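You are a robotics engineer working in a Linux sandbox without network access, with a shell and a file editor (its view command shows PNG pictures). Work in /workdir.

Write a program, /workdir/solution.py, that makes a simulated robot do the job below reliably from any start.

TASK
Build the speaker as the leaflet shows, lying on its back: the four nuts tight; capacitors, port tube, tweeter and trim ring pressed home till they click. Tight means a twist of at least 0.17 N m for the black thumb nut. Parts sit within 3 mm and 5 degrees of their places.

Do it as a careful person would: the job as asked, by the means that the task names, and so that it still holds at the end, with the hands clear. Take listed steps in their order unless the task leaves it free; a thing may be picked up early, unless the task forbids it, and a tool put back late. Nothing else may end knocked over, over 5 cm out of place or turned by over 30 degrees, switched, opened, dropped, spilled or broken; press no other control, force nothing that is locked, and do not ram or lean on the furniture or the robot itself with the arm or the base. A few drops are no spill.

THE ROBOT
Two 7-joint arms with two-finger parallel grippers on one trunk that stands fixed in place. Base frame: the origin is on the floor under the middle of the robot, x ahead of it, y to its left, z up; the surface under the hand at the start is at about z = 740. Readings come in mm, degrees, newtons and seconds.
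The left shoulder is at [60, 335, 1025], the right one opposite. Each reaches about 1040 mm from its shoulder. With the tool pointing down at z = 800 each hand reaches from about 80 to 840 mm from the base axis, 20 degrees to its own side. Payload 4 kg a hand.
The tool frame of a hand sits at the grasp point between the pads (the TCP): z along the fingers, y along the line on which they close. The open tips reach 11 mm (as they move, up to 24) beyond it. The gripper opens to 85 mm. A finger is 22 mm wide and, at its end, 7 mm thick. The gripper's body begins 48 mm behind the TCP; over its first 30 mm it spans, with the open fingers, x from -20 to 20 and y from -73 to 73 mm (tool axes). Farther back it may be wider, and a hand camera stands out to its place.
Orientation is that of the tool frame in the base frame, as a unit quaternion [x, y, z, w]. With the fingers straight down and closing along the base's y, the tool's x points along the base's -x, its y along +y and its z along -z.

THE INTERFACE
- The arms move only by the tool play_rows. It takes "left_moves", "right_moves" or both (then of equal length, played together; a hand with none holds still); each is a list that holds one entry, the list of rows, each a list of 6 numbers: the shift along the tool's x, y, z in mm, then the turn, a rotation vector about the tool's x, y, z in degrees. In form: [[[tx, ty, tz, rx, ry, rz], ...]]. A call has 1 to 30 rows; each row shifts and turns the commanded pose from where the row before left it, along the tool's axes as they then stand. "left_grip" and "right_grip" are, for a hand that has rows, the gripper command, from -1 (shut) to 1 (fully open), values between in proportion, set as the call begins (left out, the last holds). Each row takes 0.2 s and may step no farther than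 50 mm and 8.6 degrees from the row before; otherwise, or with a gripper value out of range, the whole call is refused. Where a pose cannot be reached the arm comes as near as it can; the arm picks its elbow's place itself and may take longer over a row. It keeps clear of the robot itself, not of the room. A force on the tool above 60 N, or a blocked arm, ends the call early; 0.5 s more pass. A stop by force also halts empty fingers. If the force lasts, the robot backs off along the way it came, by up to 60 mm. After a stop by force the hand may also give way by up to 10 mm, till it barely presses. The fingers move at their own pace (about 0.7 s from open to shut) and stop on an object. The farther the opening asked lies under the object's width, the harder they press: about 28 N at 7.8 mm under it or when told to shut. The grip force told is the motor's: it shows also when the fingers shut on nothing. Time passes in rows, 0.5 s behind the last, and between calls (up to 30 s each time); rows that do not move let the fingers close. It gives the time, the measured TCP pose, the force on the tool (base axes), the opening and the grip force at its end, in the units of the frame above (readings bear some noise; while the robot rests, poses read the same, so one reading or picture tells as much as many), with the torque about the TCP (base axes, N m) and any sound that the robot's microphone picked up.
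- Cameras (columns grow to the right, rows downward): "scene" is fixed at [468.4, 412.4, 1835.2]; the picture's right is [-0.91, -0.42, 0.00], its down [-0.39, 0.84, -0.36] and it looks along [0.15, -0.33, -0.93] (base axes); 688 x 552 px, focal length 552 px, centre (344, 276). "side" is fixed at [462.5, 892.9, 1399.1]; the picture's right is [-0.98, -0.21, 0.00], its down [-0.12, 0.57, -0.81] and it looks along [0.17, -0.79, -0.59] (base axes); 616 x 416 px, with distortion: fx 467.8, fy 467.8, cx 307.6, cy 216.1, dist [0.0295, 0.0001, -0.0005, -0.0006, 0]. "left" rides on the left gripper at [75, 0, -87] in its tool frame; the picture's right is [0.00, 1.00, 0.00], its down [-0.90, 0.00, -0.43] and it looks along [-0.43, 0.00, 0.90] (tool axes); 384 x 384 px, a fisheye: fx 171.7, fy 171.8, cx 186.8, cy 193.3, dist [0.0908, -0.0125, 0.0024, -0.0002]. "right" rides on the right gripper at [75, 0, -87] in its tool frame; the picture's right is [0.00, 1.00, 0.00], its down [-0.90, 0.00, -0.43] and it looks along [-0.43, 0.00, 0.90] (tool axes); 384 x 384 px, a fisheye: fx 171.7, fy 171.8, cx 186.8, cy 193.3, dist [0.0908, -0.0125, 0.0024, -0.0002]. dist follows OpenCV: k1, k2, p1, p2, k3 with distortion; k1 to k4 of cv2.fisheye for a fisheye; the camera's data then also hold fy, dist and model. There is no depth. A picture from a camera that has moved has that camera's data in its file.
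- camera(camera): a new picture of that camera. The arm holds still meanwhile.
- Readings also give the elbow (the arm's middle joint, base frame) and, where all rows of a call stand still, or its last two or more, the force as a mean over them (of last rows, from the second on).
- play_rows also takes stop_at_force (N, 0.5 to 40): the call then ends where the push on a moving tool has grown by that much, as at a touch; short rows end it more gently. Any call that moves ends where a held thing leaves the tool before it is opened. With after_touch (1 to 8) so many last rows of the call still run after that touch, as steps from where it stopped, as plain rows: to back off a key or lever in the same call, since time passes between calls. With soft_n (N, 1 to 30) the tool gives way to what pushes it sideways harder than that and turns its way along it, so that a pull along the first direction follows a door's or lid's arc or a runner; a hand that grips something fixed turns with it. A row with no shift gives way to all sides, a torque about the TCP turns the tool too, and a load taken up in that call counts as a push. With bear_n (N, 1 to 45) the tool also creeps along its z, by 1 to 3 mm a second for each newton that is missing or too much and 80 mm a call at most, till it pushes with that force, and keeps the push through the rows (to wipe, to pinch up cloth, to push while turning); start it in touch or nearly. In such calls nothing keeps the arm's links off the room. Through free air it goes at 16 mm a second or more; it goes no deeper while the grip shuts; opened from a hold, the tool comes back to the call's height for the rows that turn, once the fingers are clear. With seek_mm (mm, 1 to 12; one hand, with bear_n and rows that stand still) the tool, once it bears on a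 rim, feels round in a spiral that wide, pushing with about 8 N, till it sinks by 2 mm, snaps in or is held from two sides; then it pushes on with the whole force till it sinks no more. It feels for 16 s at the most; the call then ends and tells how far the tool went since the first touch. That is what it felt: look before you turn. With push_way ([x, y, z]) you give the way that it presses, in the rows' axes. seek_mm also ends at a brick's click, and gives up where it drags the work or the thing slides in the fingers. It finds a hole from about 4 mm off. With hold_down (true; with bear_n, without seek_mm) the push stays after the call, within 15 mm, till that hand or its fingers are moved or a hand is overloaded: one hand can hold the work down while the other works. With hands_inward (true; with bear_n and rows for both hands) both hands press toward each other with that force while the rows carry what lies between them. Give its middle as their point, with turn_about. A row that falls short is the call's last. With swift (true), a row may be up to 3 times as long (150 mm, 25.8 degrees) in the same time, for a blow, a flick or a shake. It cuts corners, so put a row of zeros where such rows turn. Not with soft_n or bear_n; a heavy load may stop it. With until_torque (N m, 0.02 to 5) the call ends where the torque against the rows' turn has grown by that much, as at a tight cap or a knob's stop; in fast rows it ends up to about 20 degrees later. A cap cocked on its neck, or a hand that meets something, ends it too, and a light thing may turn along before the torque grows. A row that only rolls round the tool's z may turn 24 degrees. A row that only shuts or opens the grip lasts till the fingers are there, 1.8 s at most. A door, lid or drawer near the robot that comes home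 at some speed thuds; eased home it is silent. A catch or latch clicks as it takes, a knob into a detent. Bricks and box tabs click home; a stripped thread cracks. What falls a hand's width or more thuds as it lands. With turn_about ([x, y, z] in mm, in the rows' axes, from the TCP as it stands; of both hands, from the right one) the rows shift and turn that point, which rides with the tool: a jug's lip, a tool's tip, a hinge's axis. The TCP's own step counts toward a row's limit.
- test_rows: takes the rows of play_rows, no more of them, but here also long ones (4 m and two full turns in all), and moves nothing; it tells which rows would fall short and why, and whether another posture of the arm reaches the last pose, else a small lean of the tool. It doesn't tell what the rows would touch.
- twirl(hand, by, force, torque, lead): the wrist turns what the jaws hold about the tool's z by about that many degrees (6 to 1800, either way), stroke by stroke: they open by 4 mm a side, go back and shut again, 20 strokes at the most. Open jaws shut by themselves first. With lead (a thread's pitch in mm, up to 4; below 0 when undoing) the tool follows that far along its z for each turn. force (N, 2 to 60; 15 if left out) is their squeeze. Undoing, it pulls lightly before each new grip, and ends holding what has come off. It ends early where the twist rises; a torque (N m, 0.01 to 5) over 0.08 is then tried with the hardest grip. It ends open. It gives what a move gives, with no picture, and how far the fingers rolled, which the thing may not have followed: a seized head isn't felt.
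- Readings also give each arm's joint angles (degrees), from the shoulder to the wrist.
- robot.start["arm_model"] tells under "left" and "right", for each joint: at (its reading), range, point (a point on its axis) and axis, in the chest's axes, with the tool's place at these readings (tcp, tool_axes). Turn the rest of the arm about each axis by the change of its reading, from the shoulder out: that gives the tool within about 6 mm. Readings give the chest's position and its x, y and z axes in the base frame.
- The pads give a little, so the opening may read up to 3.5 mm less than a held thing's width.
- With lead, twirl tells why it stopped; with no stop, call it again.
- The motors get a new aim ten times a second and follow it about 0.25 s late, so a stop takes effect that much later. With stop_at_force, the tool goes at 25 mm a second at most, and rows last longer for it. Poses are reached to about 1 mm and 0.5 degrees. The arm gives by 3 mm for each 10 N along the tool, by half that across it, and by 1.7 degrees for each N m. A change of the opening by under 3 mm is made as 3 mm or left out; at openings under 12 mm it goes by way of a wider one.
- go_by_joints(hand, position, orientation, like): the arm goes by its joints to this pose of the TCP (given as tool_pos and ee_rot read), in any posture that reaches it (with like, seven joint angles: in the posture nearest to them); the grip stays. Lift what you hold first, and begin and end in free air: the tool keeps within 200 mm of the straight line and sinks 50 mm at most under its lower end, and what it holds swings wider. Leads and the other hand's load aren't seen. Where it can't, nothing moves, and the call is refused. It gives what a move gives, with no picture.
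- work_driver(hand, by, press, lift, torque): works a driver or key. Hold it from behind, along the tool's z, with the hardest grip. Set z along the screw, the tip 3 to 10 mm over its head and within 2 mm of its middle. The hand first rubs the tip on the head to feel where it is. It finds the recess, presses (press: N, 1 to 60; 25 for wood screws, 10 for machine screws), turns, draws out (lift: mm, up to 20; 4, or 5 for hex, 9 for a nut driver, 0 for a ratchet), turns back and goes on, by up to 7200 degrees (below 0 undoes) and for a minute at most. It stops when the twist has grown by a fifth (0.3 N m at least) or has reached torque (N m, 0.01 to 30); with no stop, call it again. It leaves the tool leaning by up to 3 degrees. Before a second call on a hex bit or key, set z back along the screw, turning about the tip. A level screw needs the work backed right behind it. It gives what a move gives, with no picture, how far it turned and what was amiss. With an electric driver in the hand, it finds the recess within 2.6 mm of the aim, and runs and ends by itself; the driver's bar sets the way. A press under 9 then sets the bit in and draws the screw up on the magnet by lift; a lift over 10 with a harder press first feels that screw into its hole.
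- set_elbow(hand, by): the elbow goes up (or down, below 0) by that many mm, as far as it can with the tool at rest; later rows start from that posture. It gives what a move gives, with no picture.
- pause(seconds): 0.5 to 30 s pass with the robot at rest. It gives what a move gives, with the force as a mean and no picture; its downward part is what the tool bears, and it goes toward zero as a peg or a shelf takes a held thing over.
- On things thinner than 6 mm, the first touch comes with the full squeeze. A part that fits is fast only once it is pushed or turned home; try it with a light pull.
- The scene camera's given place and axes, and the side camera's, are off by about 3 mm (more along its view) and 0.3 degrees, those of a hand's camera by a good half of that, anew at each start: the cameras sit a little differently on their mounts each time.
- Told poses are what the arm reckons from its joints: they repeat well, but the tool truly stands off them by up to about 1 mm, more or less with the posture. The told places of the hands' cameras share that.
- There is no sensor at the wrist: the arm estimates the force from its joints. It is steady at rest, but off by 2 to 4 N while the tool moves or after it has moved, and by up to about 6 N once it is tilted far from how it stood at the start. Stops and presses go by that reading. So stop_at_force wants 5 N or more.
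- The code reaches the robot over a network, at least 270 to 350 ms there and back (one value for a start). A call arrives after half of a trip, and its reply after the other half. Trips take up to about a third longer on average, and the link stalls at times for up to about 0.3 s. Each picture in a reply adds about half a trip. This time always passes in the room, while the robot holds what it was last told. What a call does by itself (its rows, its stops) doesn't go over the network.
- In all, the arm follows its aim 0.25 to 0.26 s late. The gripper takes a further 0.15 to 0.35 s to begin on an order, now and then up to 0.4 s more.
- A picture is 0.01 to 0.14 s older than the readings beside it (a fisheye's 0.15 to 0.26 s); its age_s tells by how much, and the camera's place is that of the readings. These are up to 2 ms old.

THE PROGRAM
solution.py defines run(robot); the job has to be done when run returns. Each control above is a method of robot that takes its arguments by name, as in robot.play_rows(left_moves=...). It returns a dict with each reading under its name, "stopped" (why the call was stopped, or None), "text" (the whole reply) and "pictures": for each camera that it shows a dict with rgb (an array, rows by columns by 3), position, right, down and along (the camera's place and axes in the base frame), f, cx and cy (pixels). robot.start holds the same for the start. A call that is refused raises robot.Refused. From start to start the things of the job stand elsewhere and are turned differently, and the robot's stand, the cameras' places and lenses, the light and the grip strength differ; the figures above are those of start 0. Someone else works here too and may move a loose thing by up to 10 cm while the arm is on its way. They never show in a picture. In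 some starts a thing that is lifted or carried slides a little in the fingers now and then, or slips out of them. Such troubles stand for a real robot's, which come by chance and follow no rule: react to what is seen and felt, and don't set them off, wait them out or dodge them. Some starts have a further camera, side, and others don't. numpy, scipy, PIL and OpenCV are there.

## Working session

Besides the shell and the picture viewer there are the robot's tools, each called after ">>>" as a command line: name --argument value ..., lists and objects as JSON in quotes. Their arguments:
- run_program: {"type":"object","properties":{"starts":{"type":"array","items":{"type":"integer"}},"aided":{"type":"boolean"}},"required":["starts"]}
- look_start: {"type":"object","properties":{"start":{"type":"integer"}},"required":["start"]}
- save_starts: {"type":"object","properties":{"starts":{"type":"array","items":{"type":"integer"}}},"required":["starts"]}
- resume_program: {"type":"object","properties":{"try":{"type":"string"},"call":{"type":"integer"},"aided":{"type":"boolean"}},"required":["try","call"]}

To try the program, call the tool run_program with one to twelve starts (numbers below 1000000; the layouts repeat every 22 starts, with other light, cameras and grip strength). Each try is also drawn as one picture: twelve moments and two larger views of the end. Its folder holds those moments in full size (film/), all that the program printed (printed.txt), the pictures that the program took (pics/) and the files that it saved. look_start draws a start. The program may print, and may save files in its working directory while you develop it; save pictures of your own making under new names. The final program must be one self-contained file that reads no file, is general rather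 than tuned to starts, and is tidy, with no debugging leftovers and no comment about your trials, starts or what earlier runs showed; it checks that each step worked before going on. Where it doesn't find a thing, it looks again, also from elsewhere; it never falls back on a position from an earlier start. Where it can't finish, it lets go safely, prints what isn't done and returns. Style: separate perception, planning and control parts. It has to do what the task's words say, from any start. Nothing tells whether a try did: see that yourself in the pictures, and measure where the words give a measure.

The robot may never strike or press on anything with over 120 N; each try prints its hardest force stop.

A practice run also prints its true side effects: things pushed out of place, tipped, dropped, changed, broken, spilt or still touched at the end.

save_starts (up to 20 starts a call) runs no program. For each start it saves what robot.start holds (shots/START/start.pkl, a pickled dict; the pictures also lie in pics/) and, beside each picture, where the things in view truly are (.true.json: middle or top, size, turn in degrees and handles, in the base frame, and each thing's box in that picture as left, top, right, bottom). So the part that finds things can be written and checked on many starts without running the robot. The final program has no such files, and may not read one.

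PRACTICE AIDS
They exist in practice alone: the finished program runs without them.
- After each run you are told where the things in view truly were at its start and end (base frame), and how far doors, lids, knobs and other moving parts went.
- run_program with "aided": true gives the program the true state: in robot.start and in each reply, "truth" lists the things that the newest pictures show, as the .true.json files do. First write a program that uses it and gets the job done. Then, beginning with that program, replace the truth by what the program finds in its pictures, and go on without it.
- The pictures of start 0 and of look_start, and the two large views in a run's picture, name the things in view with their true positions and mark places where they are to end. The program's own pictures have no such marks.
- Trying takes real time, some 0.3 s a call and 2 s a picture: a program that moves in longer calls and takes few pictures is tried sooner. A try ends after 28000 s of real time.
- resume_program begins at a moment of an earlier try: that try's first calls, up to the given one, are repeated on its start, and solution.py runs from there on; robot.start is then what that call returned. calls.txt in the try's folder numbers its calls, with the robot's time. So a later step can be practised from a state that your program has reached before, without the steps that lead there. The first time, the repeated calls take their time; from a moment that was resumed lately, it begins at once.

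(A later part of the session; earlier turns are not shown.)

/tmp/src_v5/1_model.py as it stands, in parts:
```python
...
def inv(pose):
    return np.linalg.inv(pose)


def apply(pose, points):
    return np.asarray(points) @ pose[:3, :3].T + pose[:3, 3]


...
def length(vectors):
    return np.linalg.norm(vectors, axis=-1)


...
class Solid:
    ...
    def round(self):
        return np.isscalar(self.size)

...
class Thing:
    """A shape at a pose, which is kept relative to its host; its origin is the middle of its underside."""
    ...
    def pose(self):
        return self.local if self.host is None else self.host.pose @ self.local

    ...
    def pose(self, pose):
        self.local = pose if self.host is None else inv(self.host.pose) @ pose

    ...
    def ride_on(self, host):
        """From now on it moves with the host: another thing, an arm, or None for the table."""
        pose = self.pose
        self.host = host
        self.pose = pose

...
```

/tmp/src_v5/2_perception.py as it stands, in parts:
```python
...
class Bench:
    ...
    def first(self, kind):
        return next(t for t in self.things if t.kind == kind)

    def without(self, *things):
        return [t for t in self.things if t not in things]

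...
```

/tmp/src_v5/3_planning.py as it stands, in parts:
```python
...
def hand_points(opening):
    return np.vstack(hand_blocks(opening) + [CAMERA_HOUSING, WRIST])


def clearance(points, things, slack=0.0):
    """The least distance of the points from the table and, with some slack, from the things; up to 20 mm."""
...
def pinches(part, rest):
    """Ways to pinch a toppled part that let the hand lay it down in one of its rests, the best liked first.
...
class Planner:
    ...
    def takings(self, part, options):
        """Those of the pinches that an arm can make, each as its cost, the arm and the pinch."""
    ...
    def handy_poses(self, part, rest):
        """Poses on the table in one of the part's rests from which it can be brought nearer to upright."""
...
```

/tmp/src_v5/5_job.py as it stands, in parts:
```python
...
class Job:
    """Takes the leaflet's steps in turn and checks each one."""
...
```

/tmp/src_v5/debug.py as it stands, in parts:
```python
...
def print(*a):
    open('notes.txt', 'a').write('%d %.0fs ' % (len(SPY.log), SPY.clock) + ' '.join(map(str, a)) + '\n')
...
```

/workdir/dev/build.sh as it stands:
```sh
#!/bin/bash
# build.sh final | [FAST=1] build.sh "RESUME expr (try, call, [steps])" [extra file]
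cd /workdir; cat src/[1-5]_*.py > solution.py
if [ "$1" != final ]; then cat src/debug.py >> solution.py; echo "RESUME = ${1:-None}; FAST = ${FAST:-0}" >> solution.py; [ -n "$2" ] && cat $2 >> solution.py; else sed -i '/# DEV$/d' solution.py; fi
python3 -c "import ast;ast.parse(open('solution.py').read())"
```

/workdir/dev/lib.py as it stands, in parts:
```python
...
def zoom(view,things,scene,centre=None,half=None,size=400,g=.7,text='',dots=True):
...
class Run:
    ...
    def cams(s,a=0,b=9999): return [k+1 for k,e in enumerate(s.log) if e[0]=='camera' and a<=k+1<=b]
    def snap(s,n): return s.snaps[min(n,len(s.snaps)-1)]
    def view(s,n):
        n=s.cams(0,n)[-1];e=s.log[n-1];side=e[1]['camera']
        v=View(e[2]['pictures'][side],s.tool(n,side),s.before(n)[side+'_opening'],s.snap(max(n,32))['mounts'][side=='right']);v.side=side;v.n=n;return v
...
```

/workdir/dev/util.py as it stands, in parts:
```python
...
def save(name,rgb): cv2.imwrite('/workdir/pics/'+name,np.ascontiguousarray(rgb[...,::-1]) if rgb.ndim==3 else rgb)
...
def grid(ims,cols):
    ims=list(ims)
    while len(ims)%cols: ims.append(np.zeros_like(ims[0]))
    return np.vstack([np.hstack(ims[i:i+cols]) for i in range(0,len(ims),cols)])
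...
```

>>> run_program --starts '[100,101,102,103]'

```text
start 100: the program ran to its end; ended at 1533 s after 340 calls; force stops 0; side effects: none; picture: runs/023_start100/film.png
truly, at the start (base frame, mm): speaker cabinet middle [655.0, 55.0, 787.0], turned -88.0 degrees; crossover board middle [677.0, -167.0, 750.0], turned -76.0 degrees; copper coil middle [660.0, -315.0, 748.0], turned -116.0 degrees; damping pad middle [593.0, -141.0, 752.0], turned -88.0 degrees; damping pad middle [601.0, -299.0, 752.0], turned -80.0 degrees; cross brace middle [622.0, -414.0, 755.0], turned -97.0 degrees; dowel middle [540.0, -124.0, 759.0], turned -95.0 degrees; dowel middle [537.0, -164.0, 759.0], turned -95.0 degrees; dowel middle [533.0, -204.0, 759.0], turned -95.0 degrees; dowel middle [530.0, -243.0, 759.0], turned -95.0 degrees; speaker baffle middle [648.0, 400.0, 760.0], turned -94.0 degrees; woofer middle [827.0, 156.0, 773.0], turned -88.0 degrees; yellow capacitor middle [750.0, -250.0, 752.0], turned -103.0 degrees; yellow capacitor middle [692.0, -360.0, 752.0], turned -100.0 degrees; black thumb nut middle [529.0, 429.0, 747.0], turned -104.0 degrees; black thumb nut middle [526.0, 383.0, 747.0], turned -90.0 degrees
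truly, at the end (base frame, mm): speaker cabinet middle [642.0, 46.0, 787.0], turned -88.0 degrees; crossover board middle [646.0, -14.0, 763.0], turned -87.0 degrees; copper coil middle [645.0, 7.0, 764.0], turned -38.0 degrees; damping pad middle [613.0, 100.0, 761.0], turned -88.0 degrees; damping pad middle [667.0, 102.0, 761.0], turned 92.0 degrees; cross brace middle [642.0, 43.0, 795.0], turned -87.0 degrees; dowel middle [711.0, 124.0, 810.0], turned -43.0 degrees; dowel middle [567.0, 118.0, 810.0], turned -43.0 degrees; dowel middle [717.0, -1.0, 810.0], turned -43.0 degrees; speaker baffle middle [641.0, 45.0, 821.0], turned -88.0 degrees; woofer middle [639.0, 101.0, 815.0], turned -101.0 degrees; yellow capacitor middle [668.0, -21.0, 768.0], turned -100.0 degrees; yellow capacitor middle [625.0, -23.0, 768.0], turned -52.0 degrees; black thumb nut middle [700.0, 162.0, 834.0], turned -132.0 degrees; black thumb nut middle [575.0, 156.0, 834.0], turned -25.0 degrees; black thumb nut middle [584.0, -69.0, 834.0], turned -107.0 degrees
The speaker is built.

start 101: the program ran to its end; ended at 1599 s after 362 calls; force stops 0; side effects: none; picture: runs/023_start101/film.png
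truly, at the start (base frame, mm): speaker cabinet middle [615.0, 44.0, 787.0], turned -103.0 degrees; crossover board middle [729.0, -192.0, 750.0], turned -92.0 degrees; copper coil middle [658.0, -297.0, 748.0], turned -113.0 degrees; damping pad middle [628.0, -175.0, 752.0], turned -90.0 degrees; damping pad middle [595.0, -277.0, 752.0], turned -88.0 degrees; cross brace middle [660.0, -403.0, 755.0], turned -94.0 degrees; dowel middle [539.0, -237.0, 759.0], turned -83.0 degrees; dowel middle [543.0, -277.0, 759.0], turned -83.0 degrees; speaker baffle middle [642.0, 352.0, 760.0], turned -94.0 degrees; woofer middle [805.0, 207.0, 773.0], turned -96.0 degrees; yellow capacitor middle [783.0, -322.0, 752.0], turned -59.0 degrees; yellow capacitor middle [793.0, -284.0, 752.0], turned -96.0 degrees; black thumb nut middle [526.0, 440.0, 747.0], turned -90.0 degrees; black thumb nut middle [525.0, 386.0, 747.0], turned -90.0 degrees; black thumb nut middle [522.0, 339.0, 747.0], turned -88.0 degrees; black thumb nut middle [522.0, 229.0, 747.0], turned -80.0 degrees
truly, at the end (base frame, mm): speaker cabinet middle [615.0, 48.0, 787.0], turned -103.0 degrees; crossover board middle [601.0, -10.0, 763.0], turned -104.0 degrees; copper coil middle [606.0, 10.0, 764.0], turned -51.0 degrees; damping pad middle [602.0, 108.0, 761.0], turned -103.0 degrees; damping pad middle [654.0, 95.0, 761.0], turned 77.0 degrees; cross brace middle [614.0, 45.0, 795.0], turned -103.0 degrees; dowel middle [703.0, 105.0, 810.0], turned -58.0 degrees; dowel middle [675.0, -17.0, 810.0], turned -28.0 degrees; dowel middle [534.0, 16.0, 810.0], turned -88.0 degrees; speaker baffle middle [616.0, 49.0, 821.0], turned -103.0 degrees; woofer middle [629.0, 102.0, 815.0], turned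 -109.0 degrees; yellow capacitor middle [577.0, -12.0, 768.0], turned -71.0 degrees; yellow capacitor middle [620.0, -23.0, 768.0], turned 175.0 degrees; black thumb nut middle [702.0, 144.0, 834.0], turned -79.0 degrees; black thumb nut middle [579.0, 172.0, 834.0], turned -120.0 degrees; black thumb nut middle [528.0, -48.0, 834.0], turned -102.0 degrees
The speaker is built.

start 102: the program ran to its end; ended at 1551 s after 340 calls; force stops 0; side effects: none; picture: runs/023_start102/film.png
truly, at the start (base frame, mm): speaker cabinet middle [644.0, 65.0, 787.0], turned -83.0 degrees; crossover board middle [684.0, -160.0, 750.0], turned -76.0 degrees; copper coil middle [669.0, -296.0, 748.0], turned -69.0 degrees; damping pad middle [596.0, -156.0, 752.0], turned -91.0 degrees; damping pad middle [594.0, -268.0, 752.0], turned -87.0 degrees; cross brace middle [591.0, -357.0, 755.0], turned -107.0 degrees; dowel middle [530.0, -155.0, 759.0], turned -90.0 degrees; dowel middle [530.0, -195.0, 759.0], turned -90.0 degrees; dowel middle [530.0, -235.0, 759.0], turned -90.0 degrees; dowel middle [530.0, -275.0, 759.0], turned -90.0 degrees; speaker baffle middle [650.0, 354.0, 760.0], turned -88.0 degrees; woofer middle [827.0, 225.0, 773.0], turned -117.0 degrees; yellow capacitor middle [762.0, -285.0, 752.0], turned -104.0 degrees; yellow capacitor middle [712.0, -395.0, 752.0], turned -91.0 degrees; black thumb nut middle [522.0, 427.0, 747.0], turned -103.0 degrees; black thumb nut middle [524.0, 371.0, 747.0], turned -86.0 degrees
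truly, at the end (base frame, mm): speaker cabinet middle [620.0, 67.0, 787.0], turned -85.0 degrees; crossover board middle [626.0, 8.0, 763.0], turned -84.0 degrees; copper coil middle [624.0, 29.0, 764.0], turned 12.0 degrees; damping pad middle [588.0, 120.0, 761.0], turned -84.0 degrees; damping pad middle [644.0, 125.0, 761.0], turned -85.0 degrees; cross brace middle [620.0, 64.0, 795.0], turned -85.0 degrees; dowel middle [685.0, 148.0, 810.0], turned -40.0 degrees; dowel middle [541.0, 135.0, 810.0], turned -40.0 degrees; dowel middle [696.0, 24.0, 810.0], turned -37.0 degrees; dowel middle [552.0, 10.0, 810.0], turned -70.0 degrees; speaker baffle middle [619.0, 66.0, 821.0], turned -85.0 degrees; woofer middle [615.0, 121.0, 815.0], turned -126.0 degrees; yellow capacitor middle [649.0, 2.0, 768.0], turned -98.0 degrees; yellow capacitor middle [605.0, -3.0, 768.0], turned -56.0 degrees; black thumb nut middle [672.0, 186.0, 834.0], turned -102.0 degrees; black thumb nut middle [547.0, 174.0, 834.0], turned 155.0 degrees
The speaker is built.

start 103: the program ran to its end; ended at 1680 s after 393 calls; force stops 0; side effects: none; picture: runs/023_start103/film.png
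truly, at the start (base frame, mm): speaker cabinet middle [642.0, 60.0, 787.0], turned -86.0 degrees; crossover board middle [687.0, -144.0, 750.0], turned -94.0 degrees; copper coil middle [656.0, -310.0, 748.0], turned -95.0 degrees; damping pad middle [603.0, -173.0, 752.0], turned -94.0 degrees; damping pad middle [594.0, -300.0, 752.0], turned -96.0 degrees; cross brace middle [632.0, -402.0, 755.0], turned -61.0 degrees; dowel middle [538.0, -128.0, 759.0], turned -97.0 degrees; dowel middle [533.0, -168.0, 759.0], turned -97.0 degrees; dowel middle [529.0, -208.0, 759.0], turned -97.0 degrees; dowel middle [524.0, -247.0, 759.0], turned -97.0 degrees; speaker baffle middle [641.0, 360.0, 760.0], turned -89.0 degrees; woofer middle [848.0, 249.0, 773.0], turned -101.0 degrees; yellow capacitor middle [679.0, -248.0, 752.0], turned -105.0 degrees; yellow capacitor middle [748.0, -344.0, 752.0], turned -83.0 degrees; black thumb nut middle [524.0, 472.0, 747.0], turned -77.0 degrees; black thumb nut middle [528.0, 399.0, 747.0], turned -85.0 degrees
truly, at the end (base frame, mm): speaker cabinet middle [630.0, 56.0, 787.0], turned -86.0 degrees; crossover board middle [635.0, -4.0, 763.0], turned -86.0 degrees; copper coil middle [633.0, 17.0, 764.0], turned -10.0 degrees; damping pad middle [599.0, 109.0, 761.0], turned -86.0 degrees; damping pad middle [653.0, 112.0, 761.0], turned -86.0 degrees; cross brace middle [630.0, 52.0, 795.0], turned -86.0 degrees; dowel middle [697.0, 135.0, 810.0], turned -71.0 degrees; dowel middle [552.0, 125.0, 810.0], turned -41.0 degrees; dowel middle [706.0, 11.0, 810.0], turned -42.0 degrees; dowel middle [561.0, 0.0, 810.0], turned -132.0 degrees; speaker baffle middle [629.0, 55.0, 821.0], turned -86.0 degrees; woofer middle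 [625.0, 109.0, 815.0], turned -126.0 degrees; yellow capacitor middle [657.0, -11.0, 768.0], turned -164.0 degrees; yellow capacitor middle [613.0, -14.0, 768.0], turned -48.0 degrees; black thumb nut middle [685.0, 173.0, 834.0], turned -100.0 degrees; black thumb nut middle [559.0, 164.0, 834.0], turned -98.0 degrees
The speaker is built.
```

```bash
cd /workdir; cp solution.py /tmp/solution_023.py; ls runs/023_start100 runs/023_start100/film; grep -c . runs/023_start100/calls.txt; grep -n "twirl" runs/023_start100/calls.txt | head -8 | cut -c1-260; df -h /workdir | tail -1
```

```text
runs/023_start100:
calls.txt
film
film.png
pics
printed.txt
solution.py

runs/023_start100/film:
00_0s.png
01_27s.png
02_73s.png
03_110s.png
04_166s.png
05_208s.png
06_357s.png
07_449s.png
08_713s.png
09_1016s.png
10_1397s.png
11_1533s.png
340
218:218 600.4 s twirl
219:219 672.5 s twirl
220:220 713.0 s twirl
221:221 725.0 s twirl
233:233 808.7 s twirl
234:234 880.1 s twirl
235:235 919.8 s twirl
236:236 931.5 s twirl
/dev/vda        252G  8.1G   74G  10% /
```

View /workdir/runs/023_start101/film.png

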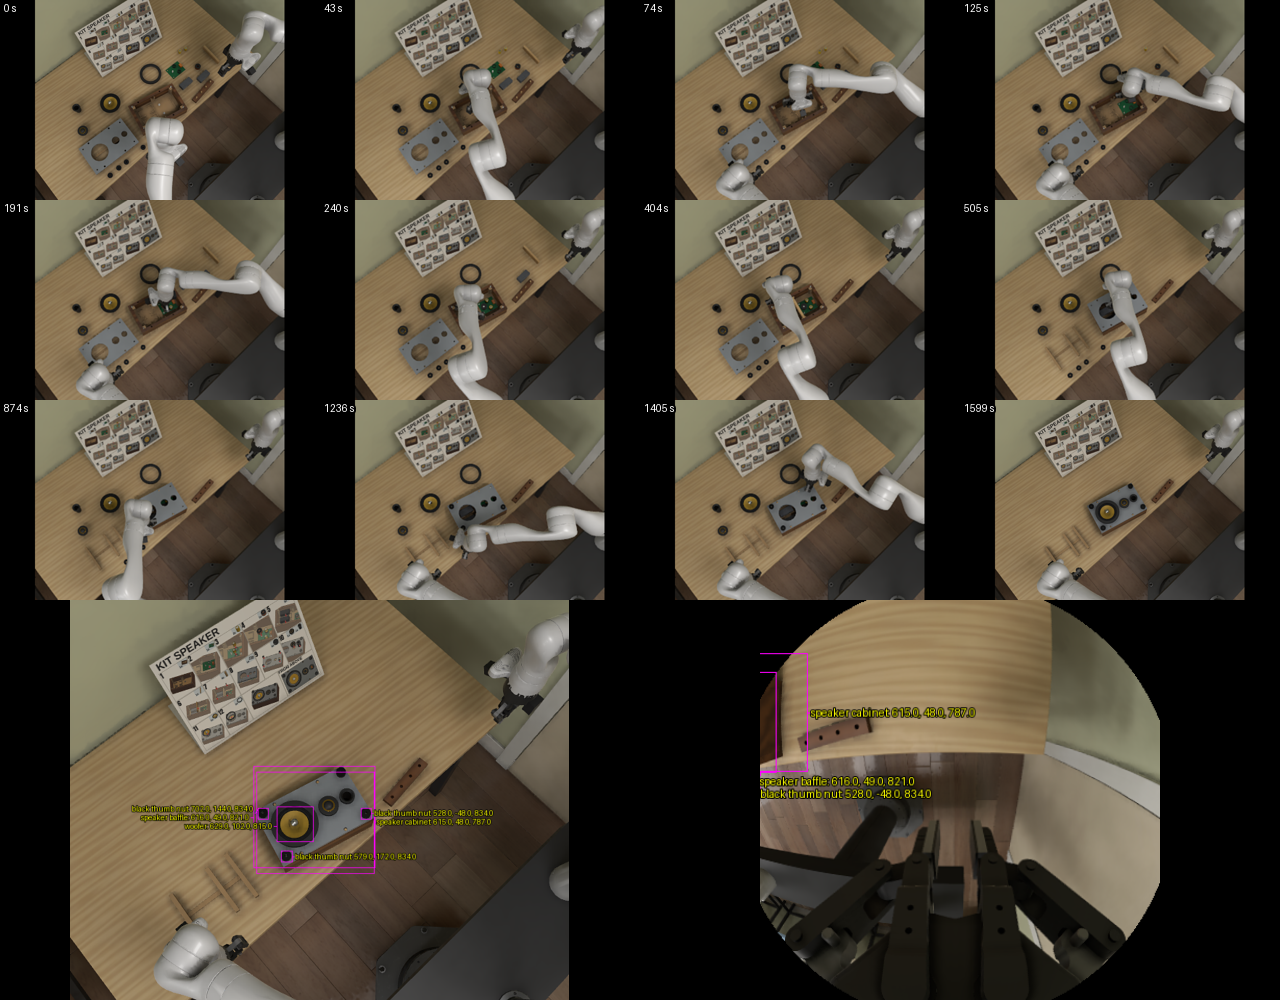

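```bash
cd /workdir; FAST=1 dev/build.sh None dev/x_drop.py; tail -2 solution.py
```

```text
Job.step = _going_on
DROP_P = {"dowel": .4, "pad": .6, "baffle": .8, "woofer": .7}
```

>>> run_program --starts '[56,58,59,62,66,67,68,69]' --aided true

```text
start 56: the program ran to its end; ended at 1685 s after 546 calls; force stops 0; side effects: none; picture: runs/024_start56/film.png
truly, at the start (base frame, mm): speaker cabinet middle [655.0, 55.0, 787.0], turned -88.0 degrees; crossover board middle [677.0, -167.0, 750.0], turned -76.0 degrees; copper coil middle [660.0, -315.0, 748.0], turned -116.0 degrees; damping pad middle [593.0, -141.0, 752.0], turned -88.0 degrees; damping pad middle [601.0, -299.0, 752.0], turned -80.0 degrees; cross brace middle [622.0, -414.0, 755.0], turned -97.0 degrees; dowel middle [540.0, -124.0, 759.0], turned -95.0 degrees; dowel middle [537.0, -164.0, 759.0], turned -95.0 degrees; dowel middle [533.0, -204.0, 759.0], turned -95.0 degrees; dowel middle [530.0, -243.0, 759.0], turned -95.0 degrees; speaker baffle middle [648.0, 400.0, 760.0], turned -94.0 degrees; woofer middle [827.0, 156.0, 773.0], turned -88.0 degrees; yellow capacitor middle [750.0, -250.0, 752.0], turned -103.0 degrees; yellow capacitor middle [692.0, -360.0, 752.0], turned -100.0 degrees; black thumb nut middle [529.0, 429.0, 747.0], turned -104.0 degrees; black thumb nut middle [526.0, 383.0, 747.0], turned -90.0 degrees
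truly, at the end (base frame, mm): speaker cabinet middle [644.0, 58.0, 787.0], turned -89.0 degrees; crossover board middle [645.0, -2.0, 763.0], turned -88.0 degrees; copper coil middle [644.0, 19.0, 764.0], turned -40.0 degrees; damping pad middle [614.0, 113.0, 761.0], turned 92.0 degrees; damping pad middle [669.0, 113.0, 761.0], turned 91.0 degrees; cross brace middle [643.0, 55.0, 795.0], turned -89.0 degrees; dowel middle [715.0, 134.0, 810.0], turned -44.0 degrees; dowel middle [554.0, -32.0, 744.0], turned 165.0 degrees; dowel middle [716.0, 9.0, 810.0], turned -132.0 degrees; dowel middle [572.0, 7.0, 810.0], turned -134.0 degrees; speaker baffle middle [643.0, 57.0, 821.0], turned -89.0 degrees; woofer middle [642.0, 111.0, 815.0], turned -91.0 degrees; yellow capacitor middle [667.0, -10.0, 768.0], turned -57.0 degrees; yellow capacitor middle [623.0, -11.0, 768.0], turned -53.0 degrees; black thumb nut middle [705.0, 172.0, 840.0], turned 149.0 degrees; black thumb nut middle [579.0, 170.0, 840.0], turned -119.0 degrees

start 58: the program ran to its end; ended at 1980 s after 602 calls; force stops 0; side effects: sp nut2 on the floor; picture: runs/024_start58/film.png
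truly, at the start (base frame, mm): speaker cabinet middle [644.0, 65.0, 787.0], turned -83.0 degrees; crossover board middle [684.0, -160.0, 750.0], turned -76.0 degrees; copper coil middle [669.0, -296.0, 748.0], turned -69.0 degrees; damping pad middle [596.0, -156.0, 752.0], turned -91.0 degrees; damping pad middle [594.0, -268.0, 752.0], turned -87.0 degrees; cross brace middle [591.0, -357.0, 755.0], turned -107.0 degrees; dowel middle [530.0, -235.0, 759.0], turned -90.0 degrees; dowel middle [530.0, -275.0, 759.0], turned -90.0 degrees; speaker baffle middle [650.0, 354.0, 760.0], turned -88.0 degrees; woofer middle [827.0, 225.0, 773.0], turned -117.0 degrees; yellow capacitor middle [762.0, -285.0, 752.0], turned -104.0 degrees; yellow capacitor middle [712.0, -395.0, 752.0], turned -91.0 degrees; black thumb nut middle [522.0, 427.0, 747.0], turned -103.0 degrees; black thumb nut middle [524.0, 371.0, 747.0], turned -86.0 degrees; black thumb nut middle [536.0, 318.0, 747.0], turned -98.0 degrees; black thumb nut middle [536.0, 253.0, 747.0], turned -89.0 degrees
truly, at the end (base frame, mm): speaker cabinet middle [623.0, 57.0, 787.0], turned -83.0 degrees; crossover board middle [632.0, -2.0, 763.0], turned -81.0 degrees; copper coil middle [630.0, 20.0, 764.0], turned 15.0 degrees; damping pad middle [590.0, 109.0, 761.0], turned -83.0 degrees; damping pad middle [644.0, 115.0, 761.0], turned -82.0 degrees; cross brace middle [624.0, 54.0, 795.0], turned -83.0 degrees; dowel middle [686.0, 140.0, 810.0], turned -38.0 degrees; dowel middle [701.0, 17.0, 810.0], turned -38.0 degrees; speaker baffle middle [622.0, 57.0, 821.0], turned -83.0 degrees; woofer middle [615.0, 112.0, 815.0], turned -62.0 degrees; yellow capacitor middle [655.0, -7.0, 768.0],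 turned -95.0 degrees; yellow capacitor middle [612.0, -13.0, 768.0], turned -53.0 degrees; black thumb nut middle [672.0, 177.0, 840.0], turned 168.0 degrees; black thumb nut middle [547.0, 162.0, 840.0], turned -173.0 degrees; black thumb nut middle [276.0, -141.0, 12.0], turned -51.0 degrees; black thumb nut middle [700.0, -47.0, 840.0], turned -82.0 degrees

start 59: the program ran to its end; ended at 1455 s after 500 calls; force stops 0; side effects: none; picture: runs/024_start59/film.png
truly, at the start (base frame, mm): speaker cabinet middle [642.0, 60.0, 787.0], turned -86.0 degrees; crossover board middle [687.0, -144.0, 750.0], turned -94.0 degrees; copper coil middle [656.0, -310.0, 748.0], turned -95.0 degrees; damping pad middle [603.0, -173.0, 752.0], turned -94.0 degrees; damping pad middle [594.0, -300.0, 752.0], turned -96.0 degrees; cross brace middle [632.0, -402.0, 755.0], turned -61.0 degrees; dowel middle [538.0, -128.0, 759.0], turned -97.0 degrees; dowel middle [533.0, -168.0, 759.0], turned -97.0 degrees; dowel middle [529.0, -208.0, 759.0], turned -97.0 degrees; dowel middle [524.0, -247.0, 759.0], turned -97.0 degrees; speaker baffle middle [641.0, 360.0, 760.0], turned -89.0 degrees; woofer middle [848.0, 249.0, 773.0], turned -101.0 degrees; yellow capacitor middle [679.0, -248.0, 752.0], turned -105.0 degrees; yellow capacitor middle [748.0, -344.0, 752.0], turned -83.0 degrees; black thumb nut middle [524.0, 472.0, 747.0], turned -77.0 degrees; black thumb nut middle [528.0, 399.0, 747.0], turned -85.0 degrees
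truly, at the end (base frame, mm): speaker cabinet middle [628.0, 54.0, 787.0], turned -86.0 degrees; crossover board middle [633.0, -5.0, 763.0], turned -86.0 degrees; copper coil middle [632.0, 17.0, 764.0], turned -12.0 degrees; damping pad middle [598.0, 105.0, 761.0], turned -86.0 degrees; damping pad middle [651.0, 111.0, 761.0], turned -86.0 degrees; cross brace middle [628.0, 51.0, 795.0], turned -86.0 degrees; dowel middle [695.0, 134.0, 810.0], turned -131.0 degrees; dowel middle [551.0, 123.0, 810.0], turned -41.0 degrees; dowel middle [704.0, 9.0, 810.0], turned -40.0 degrees; dowel middle [560.0, -1.0, 810.0], turned 109.0 degrees; speaker baffle middle [629.0, 53.0, 821.0], turned -86.0 degrees; woofer middle [624.0, 108.0, 815.0], turned -136.0 degrees; yellow capacitor middle [656.0, -12.0, 768.0], turned -72.0 degrees; yellow capacitor middle [612.0, -15.0, 768.0], turned -49.0 degrees; black thumb nut middle [683.0, 171.0, 840.0], turned -164.0 degrees; black thumb nut middle [557.0, 162.0, 840.0], turned -177.0 degrees

start 62: the program ran to its end; ended at 2114 s after 681 calls; force stops 0; side effects: none; picture: runs/024_start62/film.png
truly, at the start (base frame, mm): speaker cabinet middle [641.0, 62.0, 787.0], turned -79.0 degrees; crossover board middle [697.0, -180.0, 750.0], turned -94.0 degrees; copper coil middle [647.0, -269.0, 748.0], turned -77.0 degrees; damping pad middle [605.0, -171.0, 752.0], turned -71.0 degrees; damping pad middle [595.0, -270.0, 752.0], turned -92.0 degrees; cross brace middle [610.0, -366.0, 755.0], turned -93.0 degrees; dowel middle [535.0, -163.0, 759.0], turned -90.0 degrees; dowel middle [535.0, -203.0, 759.0], turned -90.0 degrees; dowel middle [536.0, -243.0, 759.0], turned -90.0 degrees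; dowel middle [536.0, -283.0, 759.0], turned -90.0 degrees; speaker baffle middle [652.0, 378.0, 760.0], turned -90.0 degrees; woofer middle [820.0, 221.0, 773.0], turned -82.0 degrees; yellow capacitor middle [776.0, -331.0, 752.0], turned -74.0 degrees; yellow capacitor middle [648.0, -411.0, 752.0], turned -58.0 degrees; black thumb nut middle [533.0, 444.0, 747.0], turned -100.0 degrees; black thumb nut middle [531.0, 391.0, 747.0], turned -83.0 degrees
truly, at the end (base frame, mm): speaker cabinet middle [612.0, 52.0, 787.0], turned -78.0 degrees; crossover board middle [626.0, -6.0, 763.0], turned -77.0 degrees; copper coil middle [621.0, 15.0, 764.0], turned 11.0 degrees; damping pad middle [574.0, 100.0, 761.0], turned -78.0 degrees; damping pad middle [626.0, 111.0, 761.0], turned -78.0 degrees; cross brace middle [613.0, 50.0, 795.0], turned -78.0 degrees; dowel middle [667.0, 140.0, 810.0], turned -33.0 degrees; dowel middle [525.0, 110.0, 810.0], turned -33.0 degrees; dowel middle [693.0, 18.0, 810.0], turned -33.0 degrees; dowel middle [551.0, -12.0, 810.0], turned -3.0 degrees; speaker baffle middle [611.0, 51.0, 821.0], turned -78.0 degrees; woofer middle [600.0, 105.0, 815.0], turned -84.0 degrees; yellow capacitor middle [649.0, -9.0, 768.0], turned -78.0 degrees; yellow capacitor middle [606.0, -19.0, 768.0], turned 30.0 degrees; black thumb nut middle [649.0, 176.0, 840.0], turned 169.0 degrees; black thumb nut middle [526.0, 149.0, 840.0], turned -168.0 degrees

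start 66: the program ran to its end; ended at 2053 s after 655 calls; force stops 0; side effects: none; picture: runs/024_start66/film.png
truly, at the start (base frame, mm): speaker cabinet middle [640.0, 45.0, 787.0], turned -90.0 degrees; crossover board middle [686.0, -166.0, 750.0], turned -79.0 degrees; copper coil middle [650.0, -307.0, 748.0], turned -68.0 degrees; damping pad middle [576.0, -145.0, 752.0], turned -83.0 degrees; damping pad middle [589.0, -258.0, 752.0], turned -98.0 degrees; cross brace middle [626.0, -386.0, 755.0], turned -89.0 degrees; dowel middle [523.0, -184.0, 759.0], turned -91.0 degrees; dowel middle [522.0, -224.0, 759.0], turned -91.0 degrees; dowel middle [522.0, -264.0, 759.0], turned -91.0 degrees; dowel middle [521.0, -304.0, 759.0], turned -91.0 degrees; speaker baffle middle [645.0, 336.0, 760.0], turned -90.0 degrees; woofer middle [830.0, 198.0, 773.0], turned -85.0 degrees; yellow capacitor middle [709.0, -297.0, 752.0], turned -87.0 degrees; yellow capacitor middle [727.0, -390.0, 752.0], turned -84.0 degrees; black thumb nut middle [534.0, 443.0, 747.0], turned -78.0 degrees; black thumb nut middle [518.0, 369.0, 747.0], turned -93.0 degrees
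truly, at the end (base frame, mm): speaker cabinet middle [636.0, 47.0, 787.0], turned -90.0 degrees; crossover board middle [636.0, -13.0, 763.0], turned -90.0 degrees; copper coil middle [637.0, 8.0, 764.0], turned 8.0 degrees; damping pad middle [584.0, -10.0, 766.0], turned -92.0 degrees; damping pad middle [664.0, 101.0, 761.0], turned 90.0 degrees; cross brace middle [640.0, 60.0, 788.0], turned -64.0 degrees; dowel middle [709.0, 122.0, 810.0], turned -46.0 degrees; dowel middle [564.0, 123.0, 810.0], turned -45.0 degrees; dowel middle [708.0, -3.0, 810.0], turned -69.0 degrees; speaker baffle middle [635.0, 48.0, 821.0], turned -90.0 degrees; woofer middle [636.0, 103.0, 815.0], turned -70.0 degrees; yellow capacitor middle [658.0, -22.0, 768.0], turned -72.0 degrees; black thumb nut middle [700.0, 160.0, 840.0], turned -166.0 degrees; black thumb nut middle [574.0, 161.0, 840.0], turned -166.0 degrees; black thumb nut middle [698.0, -66.0, 840.0], turned -120.0 degrees; black thumb nut middle [572.0, -65.0, 840.0], turned 164.0 degrees

start 67: the program ran to its end; ended at 2387 s after 715 calls; force stops 0; side effects: none; picture: runs/024_start67/film.png
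truly, at the start (base frame, mm): speaker cabinet middle [655.0, 32.0, 787.0], turned -97.0 degrees; crossover board middle [672.0, -181.0, 750.0], turned -80.0 degrees; copper coil middle [664.0, -307.0, 748.0], turned -65.0 degrees; damping pad middle [595.0, -160.0, 752.0], turned -87.0 degrees; damping pad middle [595.0, -270.0, 752.0], turned -95.0 degrees; cross brace middle [609.0, -410.0, 755.0], turned -98.0 degrees; dowel middle [539.0, -148.0, 759.0], turned -92.0 degrees; dowel middle [537.0, -188.0, 759.0], turned -92.0 degrees; dowel middle [536.0, -228.0, 759.0], turned -92.0 degrees; dowel middle [534.0, -268.0, 759.0], turned -92.0 degrees; speaker baffle middle [654.0, 382.0, 760.0], turned -89.0 degrees; woofer middle [861.0, 261.0, 773.0], turned -61.0 degrees; yellow capacitor middle [594.0, -337.0, 752.0], turned -68.0 degrees; yellow capacitor middle [718.0, -297.0, 752.0], turned -71.0 degrees; black thumb nut middle [541.0, 493.0, 747.0], turned -68.0 degrees; black thumb nut middle [539.0, 377.0, 747.0], turned -103.0 degrees
truly, at the end (base frame, mm): speaker cabinet middle [664.0, 32.0, 787.0], turned -99.0 degrees; crossover board middle [655.0, -27.0, 763.0], turned -98.0 degrees; copper coil middle [658.0, -6.0, 764.0], turned 2.0 degrees; damping pad middle [603.0, -22.0, 766.0], turned -99.0 degrees; damping pad middle [701.0, 83.0, 761.0], turned 80.0 degrees; cross brace middle [664.0, 29.0, 795.0], turned -99.0 degrees; dowel middle [747.0, 94.0, 810.0], turned -174.0 degrees; dowel middle [605.0, 118.0, 810.0], turned -121.0 degrees; dowel middle [727.0, -29.0, 810.0], turned 96.0 degrees; dowel middle [584.0, -6.0, 810.0], turned -143.0 degrees; speaker baffle middle [664.0, 32.0, 821.0], turned -99.0 degrees; woofer middle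 [674.0, 87.0, 815.0], turned -49.0 degrees; yellow capacitor middle [632.0, -32.0, 768.0], turned -122.0 degrees; yellow capacitor middle [676.0, -39.0, 768.0], turned -35.0 degrees; black thumb nut middle [744.0, 133.0, 840.0], turned -176.0 degrees; black thumb nut middle [620.0, 154.0, 840.0], turned -175.0 degrees

start 68: the program ran to its end; ended at 1101 s after 407 calls; force stops 0; side effects: none; picture: runs/024_start68/film.png
truly, at the start (base frame, mm): speaker cabinet middle [596.0, 74.0, 787.0], turned -86.0 degrees; crossover board middle [685.0, -168.0, 750.0], turned -87.0 degrees; copper coil middle [691.0, -260.0, 748.0], turned -65.0 degrees; damping pad middle [604.0, -127.0, 752.0], turned -87.0 degrees; damping pad middle [596.0, -293.0, 752.0], turned -87.0 degrees; cross brace middle [604.0, -380.0, 755.0], turned -102.0 degrees; dowel middle [543.0, -181.0, 759.0], turned -89.0 degrees; dowel middle [543.0, -221.0, 759.0], turned -89.0 degrees; dowel middle [544.0, -261.0, 759.0], turned -89.0 degrees; dowel middle [544.0, -301.0, 759.0], turned -89.0 degrees; speaker baffle middle [646.0, 391.0, 760.0], turned -87.0 degrees; woofer middle [778.0, 141.0, 773.0], turned -109.0 degrees; yellow capacitor middle [666.0, -308.0, 752.0], turned -72.0 degrees; yellow capacitor middle [756.0, -288.0, 752.0], turned -60.0 degrees; black thumb nut middle [526.0, 437.0, 747.0], turned -79.0 degrees; black thumb nut middle [531.0, 366.0, 747.0], turned -86.0 degrees
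truly, at the end (base frame, mm): speaker cabinet middle [594.0, 77.0, 787.0], turned -87.0 degrees; crossover board middle [598.0, 17.0, 763.0], turned -87.0 degrees; copper coil middle [597.0, 39.0, 764.0], turned 13.0 degrees; damping pad middle [562.0, 131.0, 761.0], turned -87.0 degrees; damping pad middle [618.0, 133.0, 761.0], turned -87.0 degrees; cross brace middle [594.0, 74.0, 795.0], turned -87.0 degrees; dowel middle [662.0, 156.0, 810.0], turned -39.0 degrees; dowel middle [517.0, 148.0, 810.0], turned -41.0 degrees; dowel middle [669.0, 31.0, 810.0], turned -133.0 degrees; dowel middle [524.0, 23.0, 810.0], turned -61.0 degrees; speaker baffle middle [594.0, 77.0, 821.0], turned -87.0 degrees; woofer middle [590.0, 132.0, 815.0], turned -121.0 degrees; yellow capacitor middle [620.0, 11.0, 768.0], turned -25.0 degrees; yellow capacitor middle [576.0, 8.0, 768.0], turned -27.0 degrees; black thumb nut middle [650.0, 193.0, 840.0], turned -161.0 degrees; black thumb nut middle [524.0, 186.0, 840.0], turned 153.0 degrees

start 69: the program ran to its end; ended at 1701 s after 530 calls; force stops 0; side effects: none; picture: runs/024_start69/film.png
truly, at the start (base frame, mm): speaker cabinet middle [638.0, 67.0, 787.0], turned -91.0 degrees; crossover board middle [673.0, -153.0, 750.0], turned -85.0 degrees; copper coil middle [647.0, -281.0, 748.0], turned -93.0 degrees; damping pad middle [587.0, -138.0, 752.0], turned -80.0 degrees; damping pad middle [585.0, -265.0, 752.0], turned -83.0 degrees; cross brace middle [615.0, -375.0, 755.0], turned -121.0 degrees; dowel middle [523.0, -136.0, 759.0], turned -89.0 degrees; dowel middle [524.0, -176.0, 759.0], turned -89.0 degrees; dowel middle [524.0, -216.0, 759.0], turned -89.0 degrees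; dowel middle [525.0, -256.0, 759.0], turned -89.0 degrees; speaker baffle middle [639.0, 353.0, 760.0], turned -91.0 degrees; woofer middle [860.0, 271.0, 773.0], turned -123.0 degrees; yellow capacitor middle [695.0, -250.0, 752.0], turned -123.0 degrees; yellow capacitor middle [770.0, -303.0, 752.0], turned -71.0 degrees; black thumb nut middle [526.0, 440.0, 747.0], turned -90.0 degrees; black thumb nut middle [522.0, 399.0, 747.0], turned -85.0 degrees
truly, at the end (base frame, mm): speaker cabinet middle [635.0, 74.0, 787.0], turned -91.0 degrees; crossover board middle [634.0, 14.0, 763.0], turned -91.0 degrees; copper coil middle [635.0, 36.0, 764.0], turned -14.0 degrees; damping pad middle [607.0, 131.0, 761.0], turned -92.0 degrees; damping pad middle [663.0, 129.0, 761.0], turned 89.0 degrees; cross brace middle [635.0, 71.0, 795.0], turned -91.0 degrees; dowel middle [580.0, 5.0, 753.0], turned 149.0 degrees; dowel middle [564.0, 151.0, 810.0], turned -46.0 degrees; dowel middle [706.0, 23.0, 810.0], turned -45.0 degrees; dowel middle [561.0, 26.0, 810.0], turned -73.0 degrees; speaker baffle middle [636.0, 74.0, 821.0], turned -91.0 degrees; woofer middle [636.0, 129.0, 815.0], turned -121.0 degrees; yellow capacitor middle [656.0, 6.0, 768.0], turned -124.0 degrees; black thumb nut middle [700.0, 186.0, 840.0], turned 148.0 degrees; black thumb nut middle [574.0, 188.0, 840.0], turned -167.0 degrees; black thumb nut middle [570.0, -38.0, 840.0], turned 178.0 degrees
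```

```bash
cd /workdir; cp /tmp/solution_023.py solution.py; cd dev; python3 drops.py 024 330
```

```text
== 024_start56 546 1685s END real 3409 cpu 560
 * dowel FAILED 227:DROP 542 -107 828 228:LOST 262:found 560 -34 744 90 TRUE 559 -33 744 90 262:NOHAND 266:FAILED NOHAND
  easy: pad0 brace0 dowel2 baffle0 woofer0
== 024_start58 602 1979s END real 4098 cpu 1092
 * nut FAILED 342:LOST 425:found 606 8 778 0 TRUE 548 162 840 0 425:NOHAND 427:FAILED NOHAND
 * woofer ok 507:LOST 522:found 819 225 774 0 TRUE 820 225 773 0 528:DROP 730 176 895 529:LOST 544:found 750 136 774 0 TRUE 750 136 773 0
  easy: pad0 dowel2 tweeter0 ring0
== 024_start59 500 1455s END real 2828 cpu 552
  easy: pad2 pad0 dowel0 dowel1 baffle0 woofer0
== 024_start62 681 2114s END real 4080 cpu 866
 * dowel ok 239:DROP 561 -123 823 240:LOST 273:found 561 -59 744 90 TRUE 560 -58 744 90 273:relay 1 left 698 -223 744 60 60 288:relay 1 right 605 -135 770 50 -40 314:LOST 347:found 675 -67 755 0 TRUE 605 -135 755 180 347:relay 0 right 655 -110 740 20 20 351:MET 352:relay 0 right 655 -110 740 -20 -20 359:missed 0 360:LOST 395:found 558 -80 7
  easy: dowel1 baffle0 nut1 port1
== 024_start66 655 2053s END real 5055 cpu 1095
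 * pad FAILED 91:DROP 591 -52 866 92:LOST 125:found 604 2 767 26 TRUE 601 4 779 42 125:relay 0 right 805 65 740 7 30 129:MET 130:NOHAND 132:FAILED NOHAND
 * brace FAILED 231:LOST 247:found 640 43 803 5 TRUE 640 43 803 5 271:would not go in 315:slid 05 0.3 8.8 0.2 -3.1 0 -10 0.4 332:would not go in 391:LOST 391:FAILED LOST
 * woofer ok 563:DROP 698 132 895 564:LOST 579:found 643 105 848 39 TRUE 643 104 847 39 579:relay 1 right 630 -335 740 19 -20 621:would not go in
  easy: pad2 baffle0
== 024_start67 715 2387s END real 4677 cpu 1295
 * pad FAILED 91:DROP 610 -75 857 92:LOST 108:found 596 -22 766 90 TRUE 595 -23 766 90 108:NOHAND 110:FAILED NOHAND
 * woofer ok 555:LOST 570:found 851 259 774 0 TRUE 850 259 773 0 576:DROP 744 160 895 577:LOST TRUE 671 95 848 47 641:left arm fell short TRUE 683 88 854 46 668:left arm fell short 686:found 673 86 816 0 TRUE 673 86 815 0
  easy: pad2 dowel2 dowel1 dowel1 tweeter0
== 024_start68 407 1100s END real 2150 cpu 356
  easy: dowel2 nut0 ring0
== 024_start69 530 1701s END real 3637 cpu 827
 * pad ok 91:DROP 597 -45 866 92:LOST 125:found 598 2 784 22 TRUE 596 6 783 51 140:lies on its side 156:found 634 -139 757 90 TRUE 635 -139 757 90 156:relay 2 right 669 -291 777 40 -50 168:relay 1 right 680 -285 740 50 -40
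 * dowel FAILED 285:DROP 582 -49 871 286:LOST 319:found 582 -0 753 90 TRUE 581 -2 753 90 319:NOHAND 321:FAILED NOHAND
  easy: pad1 baffle0 woofer0
```

```bash
cd /workdir/dev; export OMP_NUM_THREADS=1; cat > stuck.py <<'E'
from lib import *
class R: pass
def job_at(name,n):
    r=Run(name);st=r.snap(n);rb=R();rb.start=r.start;job=Job(rb)
    T=job.bench.things=[Thing(k,p) for k,p in st['scene']]
    for t,h in zip(T,st['hosts']):
        if h is not None: t.ride_on(T[h])
    job.bench.fitted=[T[i] for i in st['fitted']];job.planner.table=st['table'];return r,job
CASES=[('024_start56',262,'dowel',(560,-34,744)),('024_start69',319,'dowel',(582,0,753)),('024_start67',108,'pad',(596,-22,766)),('024_start66',125,'pad',(604,2,767))]
def each(cs=CASES):
    for name,n,kind,at in cs:
        r,job=job_at(name,n);yield r,n,job,min((t for t in job.bench.things if t.kind==kind),key=lambda t:length(t.middle-at))
E
cat > t54.py <<'E'
from stuck import *
ims=[]
for r,n,job,part in each():
    P=job.planner;cab=job.bench.first('cabinet');L=inv(cab.pose)@part.pose;others=job.bench.without(part)
    print(r.name,'local',apply(inv(cab.pose),part.middle).round(),'z-axis',L[:3,2].round(2),'x-axis',L[:3,0].round(2),'rest',part.rest)
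    for rest in range(max(part.rest-1,0),part.rest+1):
        O=pinches(part,rest);T=list(P.takings(part,O));cl=[clearance(apply(part.pose@g,hand_points(h.gape)),others) for _,h,g,_ in O]
        print('  rest',rest,len(O),'takings',len(T),'best clearance',np.round(max(cl,default=-99),1),'handy',len(P.handy_poses(part,rest)))
    ims+=[zoom(r.view(k),[part],others,half=60,size=300) for k in sorted(r.cams(n-36,n),key=lambda k:length(r.view(k).eye-part.middle))[:4]]
save('a.png',grid(ims,4))
E
python3 t54.py
```

```text
024_start56 local [ 83. -91.   4.] z-axis [-0.96  0.28  0.  ] x-axis [-0.  0. -1.] rest 1
  rest 0 8 takings 0 best clearance -7.4 handy 288
  rest 1 162 takings 0 best clearance -4.1 handy 172
024_start69 local [ 68. -54.  13.] z-axis [ 0.88 -0.47 -0.  ] x-axis [-0.  0. -1.] rest 1
  rest 0 8 takings 0 best clearance -7.4 handy 288
  rest 1 162 takings 0 best clearance -6.9 handy 148
024_start67 local [ 63. -52.  26.] z-axis [ 0.01  1.   -0.  ] x-axis [-1.    0.01  0.  ] rest 2
  rest 1 412 takings 0 best clearance -7.0 handy 102
  rest 2 764 takings 0 best clearance -7.0 handy 111
024_start66 local [ 44. -36.  27.] z-axis [-0.31  0.32  0.9 ] x-axis [-0.9   0.22 -0.38] rest 0
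  rest 0 962 takings 0 best clearance -0.4 handy 180
```

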